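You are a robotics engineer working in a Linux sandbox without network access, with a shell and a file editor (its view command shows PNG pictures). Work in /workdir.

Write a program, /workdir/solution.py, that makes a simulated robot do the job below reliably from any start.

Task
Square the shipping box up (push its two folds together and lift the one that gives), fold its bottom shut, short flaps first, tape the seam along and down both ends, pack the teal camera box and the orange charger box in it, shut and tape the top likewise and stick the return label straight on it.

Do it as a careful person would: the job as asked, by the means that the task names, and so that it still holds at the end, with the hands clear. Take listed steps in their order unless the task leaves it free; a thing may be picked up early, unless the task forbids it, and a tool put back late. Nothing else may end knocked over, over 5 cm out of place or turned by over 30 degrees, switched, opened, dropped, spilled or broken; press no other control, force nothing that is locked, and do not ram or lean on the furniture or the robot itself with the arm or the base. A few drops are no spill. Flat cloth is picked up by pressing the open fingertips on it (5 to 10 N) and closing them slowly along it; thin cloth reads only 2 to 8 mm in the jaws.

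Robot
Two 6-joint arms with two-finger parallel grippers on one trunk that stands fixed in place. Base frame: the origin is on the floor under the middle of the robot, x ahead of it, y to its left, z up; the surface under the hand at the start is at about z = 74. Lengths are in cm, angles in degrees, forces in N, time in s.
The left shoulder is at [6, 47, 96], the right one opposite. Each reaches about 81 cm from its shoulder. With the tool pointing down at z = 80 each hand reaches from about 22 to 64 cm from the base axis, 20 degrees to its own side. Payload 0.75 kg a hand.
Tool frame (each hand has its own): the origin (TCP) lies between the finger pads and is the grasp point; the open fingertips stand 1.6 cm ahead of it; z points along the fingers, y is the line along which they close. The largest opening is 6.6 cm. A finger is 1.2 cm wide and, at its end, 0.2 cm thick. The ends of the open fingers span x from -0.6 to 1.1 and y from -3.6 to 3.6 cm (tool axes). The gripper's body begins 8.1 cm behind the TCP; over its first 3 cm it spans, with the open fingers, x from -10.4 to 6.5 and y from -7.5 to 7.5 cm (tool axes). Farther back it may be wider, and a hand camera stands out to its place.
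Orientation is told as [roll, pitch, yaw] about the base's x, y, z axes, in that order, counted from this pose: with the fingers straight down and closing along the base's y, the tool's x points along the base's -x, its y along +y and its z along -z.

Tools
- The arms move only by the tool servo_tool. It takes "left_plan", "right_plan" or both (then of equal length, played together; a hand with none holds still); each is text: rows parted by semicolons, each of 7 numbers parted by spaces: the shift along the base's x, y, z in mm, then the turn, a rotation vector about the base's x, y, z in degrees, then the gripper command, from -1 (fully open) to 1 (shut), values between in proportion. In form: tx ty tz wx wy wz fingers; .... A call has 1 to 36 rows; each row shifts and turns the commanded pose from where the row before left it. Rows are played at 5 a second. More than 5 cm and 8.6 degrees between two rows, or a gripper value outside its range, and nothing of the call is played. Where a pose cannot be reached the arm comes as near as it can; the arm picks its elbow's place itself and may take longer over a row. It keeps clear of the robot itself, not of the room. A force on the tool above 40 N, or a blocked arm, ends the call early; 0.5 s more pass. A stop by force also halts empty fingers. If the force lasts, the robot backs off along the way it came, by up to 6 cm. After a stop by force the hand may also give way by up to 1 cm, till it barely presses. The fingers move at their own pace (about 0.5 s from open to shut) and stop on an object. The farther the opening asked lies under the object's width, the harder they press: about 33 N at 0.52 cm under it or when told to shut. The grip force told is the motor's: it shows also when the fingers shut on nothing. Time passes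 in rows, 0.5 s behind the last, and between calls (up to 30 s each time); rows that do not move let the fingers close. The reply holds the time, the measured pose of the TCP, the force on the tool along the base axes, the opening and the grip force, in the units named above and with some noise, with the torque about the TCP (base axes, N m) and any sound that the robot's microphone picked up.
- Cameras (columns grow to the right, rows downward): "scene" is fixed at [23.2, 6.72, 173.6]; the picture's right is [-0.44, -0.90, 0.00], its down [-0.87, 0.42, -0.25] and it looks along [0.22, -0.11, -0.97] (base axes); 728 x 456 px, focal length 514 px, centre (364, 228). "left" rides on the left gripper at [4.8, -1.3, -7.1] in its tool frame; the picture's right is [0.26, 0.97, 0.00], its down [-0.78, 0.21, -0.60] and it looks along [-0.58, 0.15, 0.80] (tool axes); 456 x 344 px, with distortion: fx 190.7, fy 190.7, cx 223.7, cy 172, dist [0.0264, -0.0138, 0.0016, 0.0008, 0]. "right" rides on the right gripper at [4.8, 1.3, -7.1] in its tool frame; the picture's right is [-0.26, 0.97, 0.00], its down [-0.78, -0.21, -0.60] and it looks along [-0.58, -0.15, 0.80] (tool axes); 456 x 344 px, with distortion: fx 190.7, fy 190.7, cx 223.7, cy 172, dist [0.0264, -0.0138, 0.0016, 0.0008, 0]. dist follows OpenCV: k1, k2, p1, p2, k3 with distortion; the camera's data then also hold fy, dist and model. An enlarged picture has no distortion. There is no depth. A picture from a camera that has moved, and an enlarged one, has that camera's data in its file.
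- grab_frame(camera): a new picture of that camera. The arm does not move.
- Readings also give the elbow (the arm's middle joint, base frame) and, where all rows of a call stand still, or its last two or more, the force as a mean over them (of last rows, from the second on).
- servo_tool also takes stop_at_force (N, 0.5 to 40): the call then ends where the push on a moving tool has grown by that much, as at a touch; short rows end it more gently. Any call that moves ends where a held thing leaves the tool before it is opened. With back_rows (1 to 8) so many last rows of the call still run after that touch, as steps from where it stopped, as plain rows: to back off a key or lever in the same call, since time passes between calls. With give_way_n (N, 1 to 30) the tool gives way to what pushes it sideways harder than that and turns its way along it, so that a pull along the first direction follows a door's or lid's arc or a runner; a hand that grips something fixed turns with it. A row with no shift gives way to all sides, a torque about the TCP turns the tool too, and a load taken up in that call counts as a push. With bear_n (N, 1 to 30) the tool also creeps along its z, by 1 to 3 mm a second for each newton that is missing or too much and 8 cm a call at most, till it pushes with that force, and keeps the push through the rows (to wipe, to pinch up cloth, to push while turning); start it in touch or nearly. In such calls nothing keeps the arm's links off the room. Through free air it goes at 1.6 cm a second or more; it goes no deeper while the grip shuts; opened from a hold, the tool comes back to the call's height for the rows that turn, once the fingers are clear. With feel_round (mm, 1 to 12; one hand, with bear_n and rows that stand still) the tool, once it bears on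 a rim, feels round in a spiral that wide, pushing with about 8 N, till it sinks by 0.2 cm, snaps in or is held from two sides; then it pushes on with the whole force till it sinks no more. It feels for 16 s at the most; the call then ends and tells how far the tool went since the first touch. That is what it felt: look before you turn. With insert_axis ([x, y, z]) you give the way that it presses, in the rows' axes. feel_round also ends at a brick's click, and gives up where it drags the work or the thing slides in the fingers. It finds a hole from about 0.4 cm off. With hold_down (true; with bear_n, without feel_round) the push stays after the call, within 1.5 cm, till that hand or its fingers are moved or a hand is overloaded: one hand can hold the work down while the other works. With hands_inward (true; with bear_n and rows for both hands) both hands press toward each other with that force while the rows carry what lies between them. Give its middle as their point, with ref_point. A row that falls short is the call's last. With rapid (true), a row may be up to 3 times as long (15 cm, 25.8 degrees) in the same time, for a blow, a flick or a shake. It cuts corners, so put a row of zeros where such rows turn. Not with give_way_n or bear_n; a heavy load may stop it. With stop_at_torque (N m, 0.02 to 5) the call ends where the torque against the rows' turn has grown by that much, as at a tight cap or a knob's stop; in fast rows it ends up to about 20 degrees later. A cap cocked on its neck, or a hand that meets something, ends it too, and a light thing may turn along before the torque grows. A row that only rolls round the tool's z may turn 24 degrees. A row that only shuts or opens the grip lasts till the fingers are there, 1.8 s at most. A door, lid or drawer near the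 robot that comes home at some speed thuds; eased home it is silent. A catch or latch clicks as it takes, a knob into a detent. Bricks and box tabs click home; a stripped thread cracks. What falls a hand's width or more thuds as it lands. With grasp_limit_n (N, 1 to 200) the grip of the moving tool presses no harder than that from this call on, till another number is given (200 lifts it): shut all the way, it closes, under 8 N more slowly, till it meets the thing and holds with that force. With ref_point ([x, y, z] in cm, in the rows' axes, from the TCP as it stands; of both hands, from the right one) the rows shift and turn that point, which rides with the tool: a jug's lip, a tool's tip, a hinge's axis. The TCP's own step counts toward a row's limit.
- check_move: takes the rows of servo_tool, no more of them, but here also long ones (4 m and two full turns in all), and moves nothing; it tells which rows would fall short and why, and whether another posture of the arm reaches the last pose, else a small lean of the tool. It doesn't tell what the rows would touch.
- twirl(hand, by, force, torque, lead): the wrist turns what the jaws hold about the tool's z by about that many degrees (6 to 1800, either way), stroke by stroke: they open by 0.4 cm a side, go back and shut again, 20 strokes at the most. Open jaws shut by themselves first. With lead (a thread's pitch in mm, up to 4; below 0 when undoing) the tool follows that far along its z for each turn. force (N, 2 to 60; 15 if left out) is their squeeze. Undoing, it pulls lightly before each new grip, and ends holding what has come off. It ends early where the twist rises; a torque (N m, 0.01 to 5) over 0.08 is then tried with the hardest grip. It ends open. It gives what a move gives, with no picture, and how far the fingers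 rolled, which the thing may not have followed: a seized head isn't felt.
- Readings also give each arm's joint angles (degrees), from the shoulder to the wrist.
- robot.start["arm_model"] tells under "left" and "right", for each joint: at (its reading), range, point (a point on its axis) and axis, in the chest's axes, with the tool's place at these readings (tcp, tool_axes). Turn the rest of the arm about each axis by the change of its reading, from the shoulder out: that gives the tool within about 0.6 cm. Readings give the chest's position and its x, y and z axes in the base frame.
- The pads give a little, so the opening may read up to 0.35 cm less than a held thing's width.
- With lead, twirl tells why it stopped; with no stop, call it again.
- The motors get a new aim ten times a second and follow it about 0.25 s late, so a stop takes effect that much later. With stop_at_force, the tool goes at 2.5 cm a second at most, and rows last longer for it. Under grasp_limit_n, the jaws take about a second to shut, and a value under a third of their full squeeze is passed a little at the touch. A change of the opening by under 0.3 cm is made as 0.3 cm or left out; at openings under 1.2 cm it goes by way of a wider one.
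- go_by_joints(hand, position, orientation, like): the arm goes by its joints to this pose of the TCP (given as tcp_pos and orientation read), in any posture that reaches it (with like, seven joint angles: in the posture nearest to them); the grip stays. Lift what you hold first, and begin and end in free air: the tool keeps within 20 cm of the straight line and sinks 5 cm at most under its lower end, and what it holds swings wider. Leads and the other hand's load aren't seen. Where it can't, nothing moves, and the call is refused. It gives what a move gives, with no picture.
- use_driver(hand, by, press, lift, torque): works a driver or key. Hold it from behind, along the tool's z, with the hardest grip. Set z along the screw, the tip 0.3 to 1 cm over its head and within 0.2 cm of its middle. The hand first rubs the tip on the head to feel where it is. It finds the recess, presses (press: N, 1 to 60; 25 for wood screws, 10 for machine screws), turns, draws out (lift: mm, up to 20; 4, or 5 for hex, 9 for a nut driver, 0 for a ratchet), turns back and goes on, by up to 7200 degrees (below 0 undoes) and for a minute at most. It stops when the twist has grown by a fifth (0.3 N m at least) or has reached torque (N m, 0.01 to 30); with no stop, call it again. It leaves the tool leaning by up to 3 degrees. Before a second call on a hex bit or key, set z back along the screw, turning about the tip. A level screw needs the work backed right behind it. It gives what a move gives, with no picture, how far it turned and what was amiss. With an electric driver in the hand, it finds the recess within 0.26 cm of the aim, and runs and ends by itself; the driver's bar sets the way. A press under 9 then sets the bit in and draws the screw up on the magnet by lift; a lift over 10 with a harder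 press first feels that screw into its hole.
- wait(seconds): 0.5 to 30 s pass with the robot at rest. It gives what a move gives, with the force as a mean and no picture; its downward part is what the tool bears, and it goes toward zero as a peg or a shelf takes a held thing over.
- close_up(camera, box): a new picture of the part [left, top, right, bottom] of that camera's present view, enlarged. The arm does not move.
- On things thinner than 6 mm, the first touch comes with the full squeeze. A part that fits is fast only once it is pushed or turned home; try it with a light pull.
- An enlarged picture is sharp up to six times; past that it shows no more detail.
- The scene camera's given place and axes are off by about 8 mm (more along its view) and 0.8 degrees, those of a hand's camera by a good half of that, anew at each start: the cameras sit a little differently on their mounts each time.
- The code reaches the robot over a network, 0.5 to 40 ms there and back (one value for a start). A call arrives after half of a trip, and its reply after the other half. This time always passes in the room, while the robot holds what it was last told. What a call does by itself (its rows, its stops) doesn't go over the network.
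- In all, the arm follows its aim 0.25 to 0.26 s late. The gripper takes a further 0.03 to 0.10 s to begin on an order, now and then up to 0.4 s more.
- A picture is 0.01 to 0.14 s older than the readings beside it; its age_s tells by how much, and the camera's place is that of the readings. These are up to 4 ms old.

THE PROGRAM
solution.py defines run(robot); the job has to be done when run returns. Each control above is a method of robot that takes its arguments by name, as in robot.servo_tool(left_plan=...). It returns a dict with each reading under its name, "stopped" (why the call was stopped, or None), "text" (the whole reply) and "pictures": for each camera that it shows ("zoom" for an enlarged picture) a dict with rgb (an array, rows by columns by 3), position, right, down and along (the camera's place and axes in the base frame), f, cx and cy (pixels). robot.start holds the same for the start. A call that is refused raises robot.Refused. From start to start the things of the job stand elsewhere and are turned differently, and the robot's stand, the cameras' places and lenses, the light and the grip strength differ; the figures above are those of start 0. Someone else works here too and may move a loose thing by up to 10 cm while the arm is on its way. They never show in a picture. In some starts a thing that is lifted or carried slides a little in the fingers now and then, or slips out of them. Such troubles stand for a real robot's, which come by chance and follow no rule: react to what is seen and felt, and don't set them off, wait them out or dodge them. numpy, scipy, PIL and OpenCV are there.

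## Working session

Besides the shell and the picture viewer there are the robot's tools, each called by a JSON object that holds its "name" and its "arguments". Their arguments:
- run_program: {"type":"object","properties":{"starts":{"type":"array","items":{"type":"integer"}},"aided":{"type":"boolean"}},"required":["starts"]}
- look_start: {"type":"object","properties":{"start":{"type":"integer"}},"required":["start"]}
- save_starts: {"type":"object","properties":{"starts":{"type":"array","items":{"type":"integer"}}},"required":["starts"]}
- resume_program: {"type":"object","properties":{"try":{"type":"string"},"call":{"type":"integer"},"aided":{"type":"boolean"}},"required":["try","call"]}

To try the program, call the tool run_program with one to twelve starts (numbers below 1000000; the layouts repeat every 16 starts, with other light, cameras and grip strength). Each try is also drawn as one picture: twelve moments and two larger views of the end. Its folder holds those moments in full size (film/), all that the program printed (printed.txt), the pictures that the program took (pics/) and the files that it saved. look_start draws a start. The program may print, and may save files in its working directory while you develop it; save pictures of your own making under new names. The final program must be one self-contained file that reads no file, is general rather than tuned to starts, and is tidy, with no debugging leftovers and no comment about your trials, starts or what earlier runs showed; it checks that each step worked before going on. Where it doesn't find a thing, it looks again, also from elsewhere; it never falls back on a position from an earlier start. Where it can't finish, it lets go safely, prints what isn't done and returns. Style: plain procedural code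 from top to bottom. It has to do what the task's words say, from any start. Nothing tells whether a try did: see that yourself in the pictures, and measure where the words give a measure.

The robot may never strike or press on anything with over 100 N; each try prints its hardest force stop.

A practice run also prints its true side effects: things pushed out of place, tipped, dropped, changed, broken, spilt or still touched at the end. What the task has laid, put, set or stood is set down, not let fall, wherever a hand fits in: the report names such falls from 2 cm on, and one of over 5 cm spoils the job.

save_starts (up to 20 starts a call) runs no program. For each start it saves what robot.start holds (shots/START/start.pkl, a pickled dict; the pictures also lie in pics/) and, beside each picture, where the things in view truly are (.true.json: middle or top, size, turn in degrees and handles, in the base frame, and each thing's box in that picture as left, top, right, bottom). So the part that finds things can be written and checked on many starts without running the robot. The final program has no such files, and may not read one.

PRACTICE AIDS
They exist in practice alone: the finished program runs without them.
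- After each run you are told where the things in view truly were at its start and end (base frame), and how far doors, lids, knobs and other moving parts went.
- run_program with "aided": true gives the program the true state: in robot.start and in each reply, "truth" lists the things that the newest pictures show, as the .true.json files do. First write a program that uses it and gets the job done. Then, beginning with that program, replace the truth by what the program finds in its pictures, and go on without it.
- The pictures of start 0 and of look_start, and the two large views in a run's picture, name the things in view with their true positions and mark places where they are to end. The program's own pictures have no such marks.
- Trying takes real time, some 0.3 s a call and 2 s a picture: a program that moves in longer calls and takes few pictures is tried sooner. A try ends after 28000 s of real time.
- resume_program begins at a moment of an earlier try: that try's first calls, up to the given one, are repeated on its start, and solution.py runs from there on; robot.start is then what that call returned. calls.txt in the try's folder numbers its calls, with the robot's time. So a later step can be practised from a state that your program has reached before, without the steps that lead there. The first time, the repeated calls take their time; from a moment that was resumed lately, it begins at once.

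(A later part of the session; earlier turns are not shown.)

{"name": "run_program", "arguments": {"starts": [226,227,229,232,233,236]}}

```text
start 226: the program ran to its end; ended at 1668 s after 831 calls; force stops 3, the hardest at 40 N; side effects: none; picture: runs/128_start226/film.png
truly, at the start (base frame, cm): shipping box middle [46.9, -13.6, 74.2], turned -74.0 degrees; teal camera box middle [41.2, 13.5, 76.1], turned 98.0 degrees; shipping box inside top [42.6, -14.8, 82.3], turned -74.0 degrees; orange charger box middle [32.4, 10.2, 75.7], turned 99.0 degrees; return label middle [51.9, 14.9, 81.5], turned -114.0 degrees; shipping box left bottom flap middle [37.7, -13.1, 74.8], turned to 0.0 degrees (shut 90.0, open 0.0); shipping box front bottom flap middle [38.1, -16.1, 74.2], turned to 0.0 degrees (shut 90.0, open 0.0); shipping box left wall middle [46.1, -10.7, 74.8], turned to 2.0 degrees (shut 90.0, open 0.0); shipping box back bottom flap middle [42.5, -31.5, 75.1], turned to 0.0 degrees (shut 90.0, open 0.0); shipping box back wall middle [51.3, -28.9, 75.1], turned to 178.0 degrees (shut 90.0, open 0.0); shipping box left top flap middle [54.5, -8.2, 74.8], turned to 0.0 degrees (shut 90.0, open 0.0); shipping box front top flap middle [55.7, -11.0, 74.2], turned to 0.0 degrees (shut 90.0, open 0.0); label feeder middle [54.2, 13.9, 77.7], turned -114.0 degrees; shipping box back top flap middle [60.1, -26.4, 75.1], turned to 0.0 degrees (shut 90.0, open 0.0)
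truly, at the end (base frame, cm): shipping box middle [37.0, -19.7, 79.2], turned 176.0 degrees; teal camera box middle [31.4, -12.6, 76.8], turned 88.0 degrees; shipping box inside top [37.5, -11.5, 74.8], turned 176.0 degrees; orange charger box middle [37.8, -12.2, 76.1], turned 86.0 degrees; return label middle [51.9, 14.9, 81.5], turned -114.0 degrees; shipping box front top flap middle [36.9, -20.1, 88.3], turned to -6.2 degrees (shut 90.0, open 0.0); shipping box right top flap middle [28.4, -10.9, 87.4], turned to 30.6 degrees (shut 90.0, open 0.0); shipping box left top flap middle [48.5, -12.2, 88.0], turned to 2.7 degrees (shut 90.0, open 0.0); shipping box right wall middle [26.4, -10.8, 79.2], turned to 90.1 degrees (shut 90.0, open 0.0); shipping box back top flap middle [38.1, -2.8, 88.4], turned to -7.0 degrees (shut 90.0, open 0.0); shipping box front bottom flap middle [37.2, -15.6, 74.2], turned to 90.0 degrees (shut 90.0, open 0.0)
truly, parts that move: shipping box left bottom flap turns from 90 (shut) to 0 (open) degrees: 0 at the start, -2.9 to 141.1 on the way, 89.7 at the end; shipping box front bottom flap turns from 90 (shut) to 0 (open) degrees: 0 at the start, -2.9 to 90.3 on the way, 90 at the end; shipping box left wall turns from 90 (shut) to 0 (open) degrees: 2 at the start, 2 to 132.5 on the way, 90.1 at the end; shipping box back bottom flap turns from 90 (shut) to 0 (open) degrees: 0 at the start, -155.7 to 90.3 on the way, 90 at the end; shipping box back wall turns from 90 (shut) to 0 (open) degrees: 178 at the start, 47.5 to 178 on the way, 89.9 at the end; shipping box left top flap turns from 90 (shut) to 0 (open) degrees: 0 at the start, -39.8 to 18 on the way, 2.7 at the end; shipping box front top flap turns from 90 (shut)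 to 0 (open) degrees: 0 at the start, -33.3 to 9 on the way, -6.2 at the end; shipping box back top flap turns from 90 (shut) to 0 (open) degrees: 0 at the start, -53.4 to 5.7 on the way, -7 at the end
Done after 68 s: find the things
Done after 168 s: make room
Done after 303 s: loosen the creases
Done after 540 s: square the box up
Done after 604 s: stand it on end
Done after 712 s: fold the short bottom flaps
Done after 963 s: shut and tape the bottom
Done after 1024 s: turn the box over
Done after 1076 s: open the top
Done after 1128 s: pack the teal camera box
Done after 1180 s: pack the orange charger box
Trouble: the long flaps are not shut
Trouble: stopped in row 14 (left hand): the force on the tool passed its limit at 40 N (the readings are from after the stop); the commanded pose is now the measured one
Trouble: stopped in row 7 (left hand): the force on the tool passed its limit at 40 N (the readings are from after the stop); the commanded pose is now the measured one
Trouble: stopped in row 8 (left hand): the force on the tool passed its limit at 40 N (the readings are from after the stop); the commanded pose is now the measured one
Not done: shut and tape the top; stick the label on

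start 227: the program ran to its end; ended at 1498 s after 745 calls; force stops 0; side effects: none; picture: runs/128_start227/film.png
truly, at the start (base frame, cm): shipping box middle [41.5, 0.0, 74.2], turned -70.0 degrees; teal camera box middle [47.2, 26.9, 76.1], turned -158.0 degrees; shipping box inside top [37.3, -1.5, 82.3], turned -70.0 degrees; orange charger box middle [33.0, 24.6, 75.7], turned 14.0 degrees; return label middle [61.4, 30.5, 81.5], turned -112.0 degrees; shipping box left bottom flap middle [32.3, -0.1, 74.8], turned to 0.0 degrees (shut 90.0, open 0.0); shipping box front bottom flap middle [32.9, -3.1, 74.2], turned to 0.0 degrees (shut 90.0, open 0.0); shipping box left wall middle [40.5, 2.8, 74.8], turned to 2.0 degrees (shut 90.0, open 0.0); shipping box back bottom flap middle [38.3, -18.2, 75.1], turned to 0.0 degrees (shut 90.0, open 0.0); shipping box left top flap middle [48.7, 5.8, 74.8], turned to 0.0 degrees (shut 90.0, open 0.0); shipping box back wall middle [46.9, -15.1, 75.1], turned to 178.0 degrees (shut 90.0, open 0.0); shipping box front top flap middle [50.1, 3.0, 74.2], turned to 0.0 degrees (shut 90.0, open 0.0); label feeder middle [63.8, 29.5, 77.7], turned -112.0 degrees; shipping box back top flap middle [55.5, -12.0, 75.1], turned to 0.0 degrees (shut 90.0, open 0.0)
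truly, at the end (base frame, cm): shipping box middle [42.9, -18.3, 79.2], turned 176.0 degrees; teal camera box middle [38.3, -10.1, 76.8], turned 85.0 degrees; orange charger box middle [44.9, -11.1, 76.3], turned 86.0 degrees; return label middle [43.7, -14.2, 84.5], turned -94.0 degrees; shipping box front top flap middle [43.2, -14.2, 84.3], turned to 90.2 degrees (shut 90.0, open 0.0); shipping box right top flap middle [36.6, -9.8, 83.9], turned to 89.9 degrees (shut 90.0, open 0.0); shipping box left top flap middle [50.9, -10.5, 83.8], turned to 91.1 degrees (shut 90.0, open 0.0); shipping box back top flap middle [44.3, -6.1, 84.3], turned to 90.0 degrees (shut 90.0, open 0.0); shipping box right wall middle [32.6, -9.4, 79.2], turned to 91.9 degrees (shut 90.0, open 0.0); red tape gun middle [50.8, -44.8, 76.9], turned 18.0 degrees; shipping box front bottom flap middle [43.2, -14.2, 74.2], turned to 90.0 degrees (shut 90.0, open 0.0); shipping box left wall middle [54.9, -10.9, 79.2], turned to 91.9 degrees (shut 90.0, open 0.0)
truly, parts that move: shipping box left bottom flap turns from 90 (shut) to 0 (open) degrees: 0 at the start, 0 to 141.7 on the way, 89.7 at the end; shipping box front bottom flap turns from 90 (shut) to 0 (open) degrees: 0 at the start, -1.2 to 90.3 on the way, 90 at the end; shipping box left wall turns from 90 (shut) to 0 (open) degrees: 2 at the start, 2 to 134.2 on the way, 91.9 at the end; shipping box back bottom flap turns from 90 (shut) to 0 (open) degrees: 0 at the start, -150.9 to 90.3 on the way, 90 at the end; shipping box left top flap turns from 90 (shut) to 0 (open) degrees: 0 at the start, -0.5 to 150.1 on the way, 91.1 at the end; shipping box back wall turns from 90 (shut) to 0 (open) degrees: 178 at the start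, 45.8 to 178 on the way, 88.1 at the end; shipping box front top flap turns from 90 (shut) to 0 (open) degrees: 0 at the start, -33.7 to 90.4 on the way, 90.2 at the end; shipping box back top flap turns from 90 (shut) to 0 (open) degrees: 0 at the start, -34.6 to 90.3 on the way, 90 at the end
Done after 70 s: find the things
Done after 140 s: make room
Done after 236 s: loosen the creases
Done after 419 s: square the box up
Done after 494 s: stand it on end
Done after 602 s: fold the short bottom flaps
Done after 862 s: shut and tape the bottom
Done after 923 s: turn the box over
Done after 975 s: open the top
Done after 1030 s: pack the teal camera box
Done after 1078 s: pack the orange charger box
Done after 1377 s: shut and tape the top
Done after 1498 s: stick the label on

start 229: the program ran to its end; ended at 1535 s after 766 calls; force stops 0; side effects: none; picture: runs/128_start229/film.png
truly, at the start (base frame, cm): shipping box middle [45.7, -1.1, 74.2], turned -107.0 degrees; teal camera box middle [47.9, 23.3, 76.1], turned 136.0 degrees; shipping box inside top [41.5, 0.2, 82.3], turned -107.0 degrees; orange charger box middle [35.1, 18.8, 75.7], turned -146.0 degrees; return label middle [62.1, 21.7, 81.5], turned -84.0 degrees; shipping box back bottom flap middle [32.3, -13.7, 75.1], turned to 0.0 degrees (shut 90.0, open 0.0); shipping box front bottom flap middle [37.0, 1.5, 74.2], turned to 0.0 degrees (shut 90.0, open 0.0); shipping box left bottom flap middle [38.3, 4.3, 74.8], turned to 0.0 degrees (shut 90.0, open 0.0); label feeder middle [64.6, 22.0, 77.7], turned -84.0 degrees; shipping box back wall middle [41.0, -16.4, 75.1], turned to 178.0 degrees (shut 90.0, open 0.0); shipping box left wall middle [46.6,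 1.7, 74.8], turned to 2.0 degrees (shut 90.0, open 0.0); shipping box back top flap middle [49.8, -19.1, 75.1], turned to 0.0 degrees (shut 90.0, open 0.0); shipping box left top flap middle [55.0, -0.8, 74.8], turned to 0.0 degrees (shut 90.0, open 0.0); shipping box front top flap middle [54.5, -3.8, 74.2], turned to 0.0 degrees (shut 90.0, open 0.0)
truly, at the end (base frame, cm): shipping box middle [42.1, -19.5, 79.2], turned 173.0 degrees; teal camera box middle [37.5, -11.7, 76.8], turned 84.0 degrees; orange charger box middle [44.0, -12.2, 76.2], turned -97.0 degrees; return label middle [42.6, -15.8, 84.5], turned -97.0 degrees; shipping box front top flap middle [42.6, -15.4, 84.3], turned to 90.2 degrees (shut 90.0, open 0.0); shipping box right top flap middle [36.0, -10.5, 83.9], turned to 89.9 degrees (shut 90.0, open 0.0); shipping box left top flap middle [50.1, -12.2, 83.8], turned to 91.6 degrees (shut 90.0, open 0.0); shipping box back top flap middle [43.5, -7.3, 84.3], turned to 90.0 degrees (shut 90.0, open 0.0); shipping box right wall middle [31.9, -10.0, 79.2], turned to 89.7 degrees (shut 90.0, open 0.0); red tape gun middle [49.5, -42.8, 76.9], turned -9.0 degrees; shipping box front bottom flap middle [42.6, -15.4, 74.2], turned to 90.0 degrees (shut 90.0, open 0.0); shipping box left wall middle [54.2, -12.7, 79.2], turned to 89.7 degrees (shut 90.0, open 0.0)
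truly, parts that move: shipping box back bottom flap turns from 90 (shut) to 0 (open) degrees: 0 at the start, -148.7 to 90.4 on the way, 90 at the end; shipping box front bottom flap turns from 90 (shut) to 0 (open) degrees: 0 at the start, -2.4 to 90.4 on the way, 90 at the end; shipping box left bottom flap turns from 90 (shut) to 0 (open) degrees: 0 at the start, -1.5 to 149.7 on the way, 89.7 at the end; shipping box back wall turns from 90 (shut) to 0 (open) degrees: 178 at the start, 45 to 178 on the way, 90.3 at the end; shipping box left wall turns from 90 (shut) to 0 (open) degrees: 2 at the start, 2 to 135 on the way, 89.7 at the end; shipping box back top flap turns from 90 (shut) to 0 (open) degrees: 0 at the start, -34.1 to 90.3 on the way, 90 at the end; shipping box left top flap turns from 90 (shut) to 0 (open) degrees: 0 at the start, -0.4 to 150.8 on the way, 91.6 at the end; shipping box front top flap turns from 90 (shut) to 0 (open) degrees: 0 at the start, -34.3 to 90.4 on the way, 90.2 at the end
Done after 68 s: find the things
Done after 165 s: make room
Done after 254 s: loosen the creases
Done after 432 s: square the box up
Done after 498 s: stand it on end
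Trouble: a short flap has sprung up
Done after 666 s: fold the short bottom flaps
Done after 914 s: shut and tape the bottom
Done after 974 s: turn the box over
Done after 1026 s: open the top
Done after 1077 s: pack the teal camera box
Done after 1127 s: pack the orange charger box
Done after 1415 s: shut and tape the top
Done after 1535 s: stick the label on

start 232: the program ran to its end; ended at 1629 s after 819 calls; force stops 0; side effects: none; picture: runs/128_start232/film.png
truly, at the start (base frame, cm): shipping box middle [41.5, -21.5, 74.2], turned -90.0 degrees; teal camera box middle [39.5, 7.5, 76.1], turned -90.0 degrees; shipping box inside top [37.0, -21.5, 82.3], turned -90.0 degrees; orange charger box middle [31.6, 2.5, 75.7], turned -109.0 degrees; return label middle [53.9, 7.5, 81.5], turned -90.0 degrees; shipping box back wall middle [41.5, -37.5, 75.1], turned to 178.0 degrees (shut 90.0, open 0.0); shipping box back top flap middle [50.6, -37.5, 75.1], turned to 0.0 degrees (shut 90.0, open 0.0); shipping box back bottom flap middle [32.4, -37.5, 75.1], turned to 0.0 degrees (shut 90.0, open 0.0); label feeder middle [56.5, 7.5, 77.7], turned -90.0 degrees; red tape gun middle [44.5, -60.5, 76.9], turned 10.0 degrees; shipping box front top flap middle [50.6, -21.5, 74.2], turned to 0.0 degrees (shut 90.0, open 0.0); shipping box left bottom flap middle [32.8, -18.5, 74.8], turned to 0.0 degrees (shut 90.0, open 0.0); shipping box left top flap middle [50.2, -18.5, 74.8], turned to 0.0 degrees (shut 90.0, open 0.0); shipping box left wall middle [41.5, -18.5, 74.8], turned to 2.0 degrees (shut 90.0, open 0.0); shipping box leaflet middle [73.5, -25.5, 87.3], turned -90.0 degrees; shipping box front bottom flap middle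 [32.4, -21.5, 74.2], turned to 0.0 degrees (shut 90.0, open 0.0)
truly, at the end (base frame, cm): shipping box middle [43.4, -19.1, 79.2], turned 174.0 degrees; teal camera box middle [38.9, -11.3, 76.8], turned -95.0 degrees; shipping box inside top [44.2, -10.9, 74.8], turned 174.0 degrees; orange charger box middle [45.4, -11.8, 76.2], turned -96.0 degrees; return label middle [43.7, -15.1, 84.5], turned -96.0 degrees; shipping box front top flap middle [43.8, -15.0, 84.3], turned to 90.1 degrees (shut 90.0, open 0.0); shipping box right top flap middle [37.4, -10.3, 83.9], turned to 89.9 degrees (shut 90.0, open 0.0); shipping box left top flap middle [51.6, -11.5, 83.9], turned to 90.2 degrees (shut 90.0, open 0.0); shipping box back top flap middle [45.1, -6.9, 84.3], turned to 90.0 degrees (shut 90.0, open 0.0); shipping box right wall middle [33.3, -9.8, 79.2], turned to 91.7 degrees (shut 90.0, open 0.0); shipping box front bottom flap middle [43.8, -15.0, 74.2], turned to 90.0 degrees (shut 90.0, open 0.0); shipping box left wall middle [55.6, -12.1, 79.2], turned to 91.7 degrees (shut 90.0, open 0.0)
truly, parts that move: shipping box back wall turns from 90 (shut) to 0 (open) degrees: 178 at the start, 47.3 to 178 on the way, 88.3 at the end; shipping box back top flap turns from 90 (shut) to 0 (open) degrees: 0 at the start, -33.9 to 90.3 on the way, 90 at the end; shipping box back bottom flap turns from 90 (shut) to 0 (open) degrees: 0 at the start, -142.7 to 90.3 on the way, 90 at the end; shipping box front top flap turns from 90 (shut) to 0 (open) degrees: 0 at the start, -35.6 to 90.3 on the way, 90.1 at the end; shipping box left bottom flap turns from 90 (shut) to 0 (open) degrees: 0 at the start, -0.6 to 146.6 on the way, 89.7 at the end; shipping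 box left top flap turns from 90 (shut) to 0 (open) degrees: 0 at the start, 0 to 148.7 on the way, 90.2 at the end; shipping box left wall turns from 90 (shut) to 0 (open) degrees: 2 at the start, 2 to 132.7 on the way, 91.7 at the end; shipping box front bottom flap turns from 90 (shut) to 0 (open) degrees: 0 at the start, -0.1 to 90.3 on the way, 90 at the end
Done after 69 s: find the things
Done after 174 s: make room
Done after 312 s: loosen the creases
Done after 554 s: square the box up
Done after 615 s: stand it on end
Done after 725 s: fold the short bottom flaps
Done after 990 s: shut and tape the bottom
Done after 1052 s: turn the box over
Done after 1107 s: open the top
Done after 1157 s: pack the teal camera box
Done after 1209 s: pack the orange charger box
Done after 1514 s: shut and tape the top
Done after 1629 s: stick the label on

start 233: the program ran to its end; ended at 1550 s after 800 calls; force stops 0; side effects: none; picture: runs/128_start233/film.png
truly, at the start (base frame, cm): shipping box middle [36.7, -11.5, 74.2], turned -85.0 degrees; teal camera box middle [40.5, 18.5, 76.1], turned -85.0 degrees; shipping box inside top [32.2, -11.9, 82.3], turned -85.0 degrees; orange charger box middle [29.1, 12.0, 75.7], turned 62.0 degrees; return label middle [50.8, 15.1, 81.5], turned -116.0 degrees; label feeder middle [53.1, 14.0, 77.7], turned -116.0 degrees; shipping box back wall middle [38.1, -27.4, 75.1], turned to 178.0 degrees (shut 90.0, open 0.0); shipping box left wall middle [36.4, -8.5, 74.8], turned to 2.0 degrees (shut 90.0, open 0.0); shipping box back bottom flap middle [29.0, -28.2, 75.1], turned to 0.0 degrees (shut 90.0, open 0.0); shipping box back top flap middle [47.2, -26.6, 75.1], turned to 0.0 degrees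 (shut 90.0, open 0.0); shipping box front bottom flap middle [27.6, -12.3, 74.2], turned to 0.0 degrees (shut 90.0, open 0.0); shipping box left bottom flap middle [27.7, -9.3, 74.8], turned to 0.0 degrees (shut 90.0, open 0.0); shipping box front top flap middle [45.8, -10.7, 74.2], turned to 0.0 degrees (shut 90.0, open 0.0); shipping box left top flap middle [45.1, -7.8, 74.8], turned to 0.0 degrees (shut 90.0, open 0.0); shipping box leaflet middle [65.9, -16.7, 87.3], turned -90.0 degrees; red tape gun middle [44.9, -47.2, 76.9], turned 1.0 degrees
truly, at the end (base frame, cm): shipping box middle [41.6, -19.4, 79.2], turned 174.0 degrees; teal camera box middle [36.5, -11.6, 76.8], turned 86.0 degrees; orange charger box middle [43.0, -12.0, 76.2], turned -95.0 degrees; return label middle [41.6, -15.6, 84.5], turned -96.0 degrees; shipping box front top flap middle [42.0, -15.3, 84.3], turned to 90.2 degrees (shut 90.0, open 0.0); shipping box right top flap middle [35.2, -10.4, 83.9], turned to 89.9 degrees (shut 90.0, open 0.0); shipping box left top flap middle [49.4, -12.0, 83.9], turned to 90.2 degrees (shut 90.0, open 0.0); shipping box back top flap middle [42.6, -7.1, 84.3], turned to 90.0 degrees (shut 90.0, open 0.0); shipping box right wall middle [31.2, -10.1, 79.2], turned to 89.0 degrees (shut 90.0, open 0.0); red tape gun middle [46.8, -47.2, 76.9], turned -1.0 degrees; shipping box left wall middle [53.4, -12.3, 79.2], turned to 89.0 degrees (shut 90.0, open 0.0)
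truly, parts that move: shipping box back wall turns from 90 (shut) to 0 (open) degrees: 178 at the start, 49.8 to 178 on the way, 91 at the end; shipping box left wall turns from 90 (shut) to 0 (open) degrees: 2 at the start, 2 to 130.2 on the way, 89 at the end; shipping box back bottom flap turns from 90 (shut) to 0 (open) degrees: 0 at the start, -142.4 to 90.4 on the way, 90 at the end; shipping box back top flap turns from 90 (shut) to 0 (open) degrees: 0 at the start, -33.3 to 90.3 on the way, 90 at the end; shipping box front bottom flap turns from 90 (shut) to 0 (open) degrees: 0 at the start, -3.9 to 90.4 on the way, 90 at the end; shipping box left bottom flap turns from 90 (shut) to 0 (open) degrees: 0 at the start, 0 to 143.2 on the way, 89.7 at the end; shipping box front top flap turns from 90 (shut) to 0 (open) degrees: 0 at the start, -33.8 to 90.3 on the way, 90.2 at the end; shipping box left top flap turns from 90 (shut) to 0 (open) degrees: 0 at the start, -0.2 to 148.6 on the way, 90.2 at the end
Done after 67 s: find the things
Trouble: the teal camera box has been moved
Done after 191 s: make room
Done after 276 s: loosen the creases
Done after 505 s: square the box up
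Done after 566 s: stand it on end
Done after 673 s: fold the short bottom flaps
Done after 920 s: shut and tape the bottom
Done after 980 s: turn the box over
Done after 1033 s: open the top
Done after 1087 s: pack the teal camera box
Done after 1138 s: pack the orange charger box
Done after 1432 s: shut and tape the top
Done after 1550 s: stick the label on

start 236: the program ran to its end; ended at 1596 s after 793 calls; force stops 0; side effects: none; picture: runs/128_start236/film.png
truly, at the start (base frame, cm): shipping box middle [42.8, -7.9, 74.2], turned -67.0 degrees; teal camera box middle [47.2, 17.7, 76.1], turned -53.0 degrees; shipping box inside top [38.7, -9.7, 82.3], turned -67.0 degrees; orange charger box middle [36.1, 14.1, 75.7], turned -79.0 degrees; return label middle [62.1, 20.9, 81.5], turned -83.0 degrees; shipping box left bottom flap middle [33.6, -8.6, 74.8], turned to 0.0 degrees (shut 90.0, open 0.0); shipping box front bottom flap middle [34.4, -11.5, 74.2], turned to 0.0 degrees (shut 90.0, open 0.0); shipping box left wall middle [41.6, -5.1, 74.8], turned to 2.0 degrees (shut 90.0, open 0.0); shipping box back bottom flap middle [40.7, -26.2, 75.1], turned to 0.0 degrees (shut 90.0, open 0.0); shipping box back wall middle [49.1, -22.6, 75.1], turned to 178.0 degrees (shut 90.0, open 0.0); shipping box left top flap middle [49.6, -1.7, 74.8], turned to 0.0 degrees (shut 90.0, open 0.0); shipping box front top flap middle [51.2, -4.3, 74.2], turned to 0.0 degrees (shut 90.0, open 0.0); label feeder middle [64.7, 21.2, 77.7], turned -83.0 degrees; shipping box back top flap middle [57.5, -18.9, 75.1], turned to 0.0 degrees (shut 90.0, open 0.0)
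truly, at the end (base frame, cm): shipping box middle [42.8, -18.8, 79.2], turned 173.0 degrees; teal camera box middle [38.1, -10.8, 76.8], turned -97.0 degrees; shipping box inside top [43.7, -10.7, 74.8], turned 173.0 degrees; orange charger box middle [45.1, -11.3, 76.3], turned -96.0 degrees; return label middle [43.2, -14.7, 84.5], turned -97.0 degrees; shipping box front top flap middle [43.2, -14.7, 84.3], turned to 90.2 degrees (shut 90.0, open 0.0); shipping box right top flap middle [36.9, -9.9, 83.9], turned to 89.9 degrees (shut 90.0, open 0.0); shipping box left top flap middle [51.0, -11.4, 83.8], turned to 91.8 degrees (shut 90.0, open 0.0); shipping box back top flap middle [44.6, -6.6, 84.3], turned to 90.0 degrees (shut 90.0, open 0.0); shipping box right wall middle [32.8, -9.3, 79.2], turned to 91.3 degrees (shut 90.0, open 0.0); shipping box front bottom flap middle [43.2, -14.7, 74.2], turned to 90.0 degrees (shut 90.0, open 0.0); shipping box left wall middle [55.0, -12.0, 79.2], turned to 91.3 degrees (shut 90.0, open 0.0); red tape gun middle [51.2, -52.5, 76.9], turned 21.0 degrees
truly, parts that move: shipping box left bottom flap turns from 90 (shut) to 0 (open) degrees: 0 at the start, -0.7 to 144.4 on the way, 89.7 at the end; shipping box front bottom flap turns from 90 (shut) to 0 (open) degrees: 0 at the start, -3 to 90.3 on the way, 90 at the end; shipping box left wall turns from 90 (shut) to 0 (open) degrees: 2 at the start, 2 to 133.6 on the way, 91.3 at the end; shipping box back bottom flap turns from 90 (shut) to 0 (open) degrees: 0 at the start, -148.6 to 90.3 on the way, 90 at the end; shipping box back wall turns from 90 (shut) to 0 (open) degrees: 178 at the start, 46.4 to 178 on the way, 88.7 at the end; shipping box left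 top flap turns from 90 (shut) to 0 (open) degrees: 0 at the start, -0.4 to 151.3 on the way, 91.8 at the end; shipping box front top flap turns from 90 (shut) to 0 (open) degrees: 0 at the start, -34 to 90.5 on the way, 90.2 at the end; shipping box back top flap turns from 90 (shut) to 0 (open) degrees: 0 at the start, -33.4 to 90.3 on the way, 90 at the end
Done after 67 s: find the things
Done after 163 s: make room
Done after 262 s: loosen the creases
Done after 455 s: square the box up
Done after 521 s: stand it on end
Done after 630 s: fold the short bottom flaps
Done after 966 s: shut and tape the bottom
Done after 1026 s: turn the box over
Done after 1079 s: open the top
Done after 1128 s: pack the teal camera box
Done after 1180 s: pack the orange charger box
Done after 1477 s: shut and tape the top
Done after 1596 s: stick the label on
```

View /workdir/runs/128_start226/film.png

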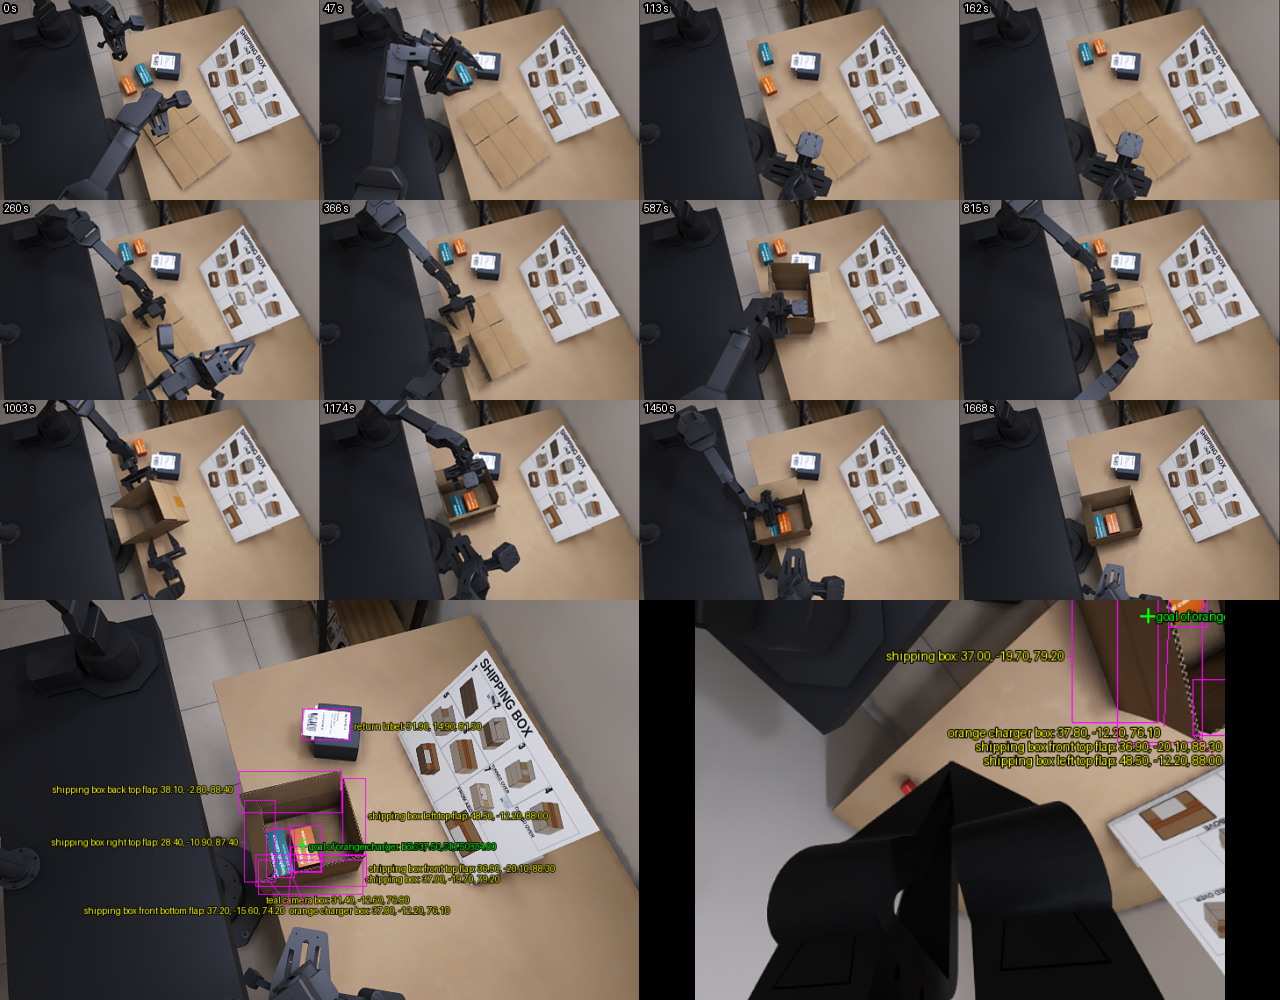

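```bash
cd /workdir && ls runs/128_start226/pics | tail -40 && grep -n "def shut_top" -A75 solution.py
```

```text
785_zoom.json
785_zoom.png
786_zoom.json
786_zoom.png
787_zoom.json
787_zoom.png
792_zoom.json
792_zoom.png
824_zoom.json
824_zoom.png
825_zoom.json
825_zoom.png
826_zoom.json
826_zoom.png
832_zoom.json
832_zoom.png
843_zoom.json
843_zoom.png
844_zoom.json
844_zoom.png
845_zoom.json
845_zoom.png
850_zoom.json
850_zoom.png
860_zoom.json
860_zoom.png
861_zoom.json
861_zoom.png
862_zoom.json
862_zoom.png
868_zoom.json
868_zoom.png
879_zoom.json
879_zoom.png
880_zoom.json
880_zoom.png
881_zoom.json
881_zoom.png
886_zoom.json
886_zoom.png
1592:def shut_top():
1593-    """Fold the short flaps in, and the right long flap onto the one that the left hand holds; then the left long flap."""
1594-    rests = long_flaps()
1595-    if rests['right'] < 35:
1596-        fold_short_flaps(True)
1597-    push_long_flap('right', rests['right'])
1598-    if not parked('left'):
1599-        pos, axes = S['goal']['left']
1600-        move(left=[(None, None, None, FREE), (pos - 5 * axes[:, 2] + Z,), (pos - 12 * axes[:, 2] + 4 * Z,)], step=1.)
1601-    push_long_flap('left', rests['left'])
1602-    hold_seam()
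1603-
1604-
1605-# ---------------------------------------------------------------- taping
1606-
1607-def gun_axes(m, psi):
1608-    """The gun's axes when it is drawn along m with its nose sloping down and back by psi."""
1609-    return tool(-m * cos(psi) - Z * sin(psi), y=-m * sin(psi) + Z * cos(psi))
1610-
1611-
1612-def raising(g, yaw):
1613-    """The hand's poses in which it raises the gun, lying at g, over its nose till it hangs."""
1614-    g, lying = g + 2.9 * Z, tool(heading(yaw), y=heading(yaw + 90))
1615-    foot, way = g + lying @ [0, -5, 14], []
1616-    for part in np.linspace(0, 1, 11):
1617-        _, axes = between((g, lying), (g, gun_axes(frame()[1], 75)), part)
1618-        pos = foot - 12 * part * X + max(-42 - foot[1], 0) * part ** 2 * Y + axes @ (HOLD - [0, -5, 14])
1619-        pos[2] = S['table'] - ((ROLLER - HOLD) @ axes[2]).min() + .2 * part
1620-        way.append((pos, axes @ TAKE))
1621-    return way
1622-
1623-
1624-def pivoting(g, yaw, side):
1625-    """The way of a spot near the handle's end while the gun, lying at g, is stood on its nose; at first the nose is drawn in."""
1626-    along, spot, way = heading(yaw), np.array([.6, -1.7, -11]), []
1627-    for a in range(0, 91, 10):
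1628-        axes = tool(along * cos(a) - Z * sin(a), y=side * heading(yaw + 90))
1629-        way.append(g + (14 - 10 * min(a / 35, 1)) * along + axes @ (spot - 14 * Z))
1630-        way[-1][2] = S['table'] - ((ROLLER - spot) @ axes[2]).min()
1631-    return way
1632-
1633-
1634-def grip_gun():
1635-    pinch('right', 1.8, 2.8, 'the tape gun')
1636-    S['held']['right'], S['home'] = GUN, [now - strayed for now, strayed in zip(S['at'][GUN], S['strayed'])]
1637-
1638-
1639-def release_gun(place):
1640-    expect(pose('right')[0][2] < S['table'] + 6, 'the tape gun has not come down on the table')
1641-    set_grip('right', OPEN)
1642-    S['at'][S['held'].pop('right')] = place
1643-    shift('right', 12 * Z)
1644-
1645-
1646-def turn_gun():
1647-    """Lay a fallen gun right: let it pivot in a light grip till it hangs, spin it, swing its nose out, and lay it in its place."""
1648-    (g, yaw), side = S['at'][GUN], S['gun side']
1649-    home, home_yaw = g - S['strayed'][0], yaw - S['strayed'][1]
1650-    up, end, along = pivoting(g, yaw, side), pivoting(home, home_yaw, 1)[0], heading(home_yaw)
1651-    top, spin = end + 8 * along + (up[-1][2] + 2 - end[2]) * Z, wrap(home_yaw - yaw + 90 - 90 * side)
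1652-
1653-    def way(axes, spin):
1654-        turning = [(up[-1] + 2 * Z + (top - up[-1] - 2 * Z) * k / 6, turn(Z, spin * k / 6) @ axes) for k in range(7)]
1655-        laying = [(end + (top - end) * high, turn(np.cross(along, Z), pitch) @ turning[-1][1])
1656-                  for high, pitch in ((1, 50), (.7, 50), (.45, 40), (.2, 15), (0, 0))]
1657-        return [(pos, axes) for pos in (up[0] + 12 * Z, *up)] + turning + laying
1658-    poses = max((way(tool(lean(heading(yaw), slant), y=roll * heading(yaw + 90)), by)
1659-                 for slant in (0, 15, -15) for roll in (1, -1) for by in (spin, spin - math.copysign(360, spin))),
1660-                key=lambda poses: min(posture('right', poses)[1], 8))
1661-    set_grip('right', OPEN, 1, grasp_limit_n=9)
1662-    ready(right=poses)
1663-    still_there(GUN, 'scene', 'right')
1664-    move(right=poses[1:2], step=1.2)
1665-    grip_gun()
1666-    move(right=poses[2:12], step=1.2)
1667-    call('wait', seconds=2)
```

```bash
cd /workdir && sed -n '640,831p' runs/128_start226/calls.txt | cut -c1-200
```

```text
640 1179.2 s servo_tool
641 1180.3 s wait
642 1180.3 s close_up
643 1180.3 s close_up
644 1180.4 s close_up
645 1184.1 s close_up
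646 1184.2 s close_up
647 1184.2 s close_up
648 1189.2 s servo_tool
649 1191.3 s servo_tool
650 1193.6 s servo_tool
651 1194.6 s wait
652 1194.7 s close_up
653 1197.2 s servo_tool
654 1199.0 s servo_tool
655 1203.9 s servo_tool
656 1206.0 s servo_tool
657 1208.2 s servo_tool
658 1210.9 s servo_tool
659 1212.8 s servo_tool
660 1214.7 s servo_tool
661 1216.8 s servo_tool
662 1217.8 s wait
663 1217.8 s close_up
664 1217.9 s close_up
665 1217.9 s close_up
666 1227.5 s servo_tool
667 1228.5 s servo_tool
668 1232.6 s servo_tool
669 1233.7 s wait
670 1233.7 s close_up
671 1236.1 s servo_tool
672 1238.4 s servo_tool
673 1241.3 s servo_tool
674 1244.2 s servo_tool
675 1264.8 s wait
676 1268.1 s servo_tool
677 1269.2 s servo_tool
678 1272.2 s servo_tool
679 1278.7 s servo_tool
680 1281.2 s servo_tool
681 1282.3 s wait
682 1284.0 s servo_tool
683 1286.8 s servo_tool
684 1291.7 s servo_tool
685 1296.0 s servo_tool
686 1300.2 s servo_tool
687 1302.7 s servo_tool
688 1306.1 s go_by_joints
689 1308.6 s servo_tool
690 1311.6 s servo_tool
691 1312.6 s wait
692 1314.3 s servo_tool
693 1317.1 s servo_tool
694 1322.8 s servo_tool
695 1326.3 s servo_tool
696 1326.4 s close_up
697 1330.2 s servo_tool
698 1331.1 s servo_tool
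699 1333.5 s servo_tool
700 1335.6 s servo_tool
701 1336.6 s wait
702 1336.7 s close_up
703 1336.7 s close_up
704 1342.3 s servo_tool
705 1345.4 s servo_tool
706 1347.5 s servo_tool
707 1348.8 s servo_tool
708 1349.9 s wait
709 1349.9 s close_up
710 1349.9 s close_up
711 1350.0 s close_up
712 1360.6 s servo_tool
713 1367.0 s servo_tool
714 1371.1 s servo_tool
715 1372.1 s wait
716 1372.2 s close_up
717 1374.5 s servo_tool
718 1376.3 s servo_tool
719 1382.2 s servo_tool
720 1384.3 s servo_tool
721 1386.5 s servo_tool
722 1389.3 s servo_tool
723 1391.0 s servo_tool
724 1392.8 s servo_tool
725 1394.5 s servo_tool
726 1395.5 s wait
727 1395.6 s close_up
728 1395.6 s close_up
729 1395.6 s close_up
730 1404.9 s servo_tool
731 1406.6 s servo_tool
732 1411.0 s servo_tool
733 1412.0 s wait
734 1412.0 s close_up
735 1414.2 s servo_tool
736 1416.3 s servo_tool
737 1419.2 s servo_tool
738 1422.2 s servo_tool
739 1442.7 s wait
740 1446.0 s servo_tool
741 1447.2 s servo_tool
742 1450.1 s servo_tool
743 1456.3 s servo_tool
744 1458.6 s servo_tool
745 1459.6 s wait
746 1461.6 s servo_tool
747 1464.3 s servo_tool
748 1467.8 s servo_tool
749 1472.2 s servo_tool
750 1476.3 s servo_tool
751 1479.3 s servo_tool
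752 1482.7 s go_by_joints
753 1484.8 s servo_tool
754 1487.8 s servo_tool
755 1488.9 s wait
756 1490.6 s servo_tool
757 1493.3 s servo_tool
758 1499.1 s servo_tool
759 1502.4 s servo_tool
760 1505.9 s servo_tool
761 1508.7 s servo_tool
762 1510.4 s servo_tool
763 1512.5 s servo_tool
764 1513.6 s wait
765 1513.6 s close_up
766 1513.6 s close_up
767 1513.7 s close_up
768 1523.6 s servo_tool
769 1529.1 s servo_tool
770 1532.9 s servo_tool
771 1533.9 s wait
772 1533.9 s close_up
773 1536.3 s servo_tool
774 1538.0 s servo_tool
775 1544.0 s servo_tool
776 1546.1 s servo_tool
777 1548.3 s servo_tool
778 1551.3 s servo_tool
779 1553.4 s servo_tool
780 1555.5 s servo_tool
781 1557.7 s servo_tool
782 1558.7 s wait
783 1558.7 s close_up
784 1558.8 s close_up
785 1558.8 s close_up
786 1567.8 s servo_tool
787 1569.9 s servo_tool
788 1574.1 s servo_tool
789 1575.2 s wait
790 1575.2 s close_up
791 1577.5 s servo_tool
792 1579.7 s servo_tool
793 1582.6 s servo_tool
794 1584.5 s servo_tool
795 1586.7 s servo_tool
796 1591.2 s servo_tool
797 1595.0 s servo_tool
798 1597.0 s servo_tool
799 1598.0 s wait
800 1598.0 s close_up
801 1598.1 s close_up
802 1598.1 s close_up
803 1607.5 s servo_tool
804 1609.2 s servo_tool
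805 1612.6 s servo_tool
806 1613.7 s wait
807 1613.7 s close_up
808 1616.3 s servo_tool
809 1618.0 s servo_tool
810 1621.9 s servo_tool
811 1624.1 s servo_tool
812 1626.6 s servo_tool
813 1629.7 s servo_tool
814 1631.8 s servo_tool
815 1633.5 s servo_tool
816 1635.2 s servo_tool
817 1636.3 s wait
818 1636.3 s close_up
819 1636.3 s close_up
820 1636.4 s close_up
821 1645.3 s servo_tool
822 1646.7 s servo_tool
823 1650.8 s servo_tool
824 1651.8 s wait
825 1651.9 s close_up
826 1654.0 s servo_tool
827 1656.2 s servo_tool
828 1659.3 s servo_tool
829 1661.3 s servo_tool
830 1663.5 s servo_tool
831 1668.0 s servo_tool
```

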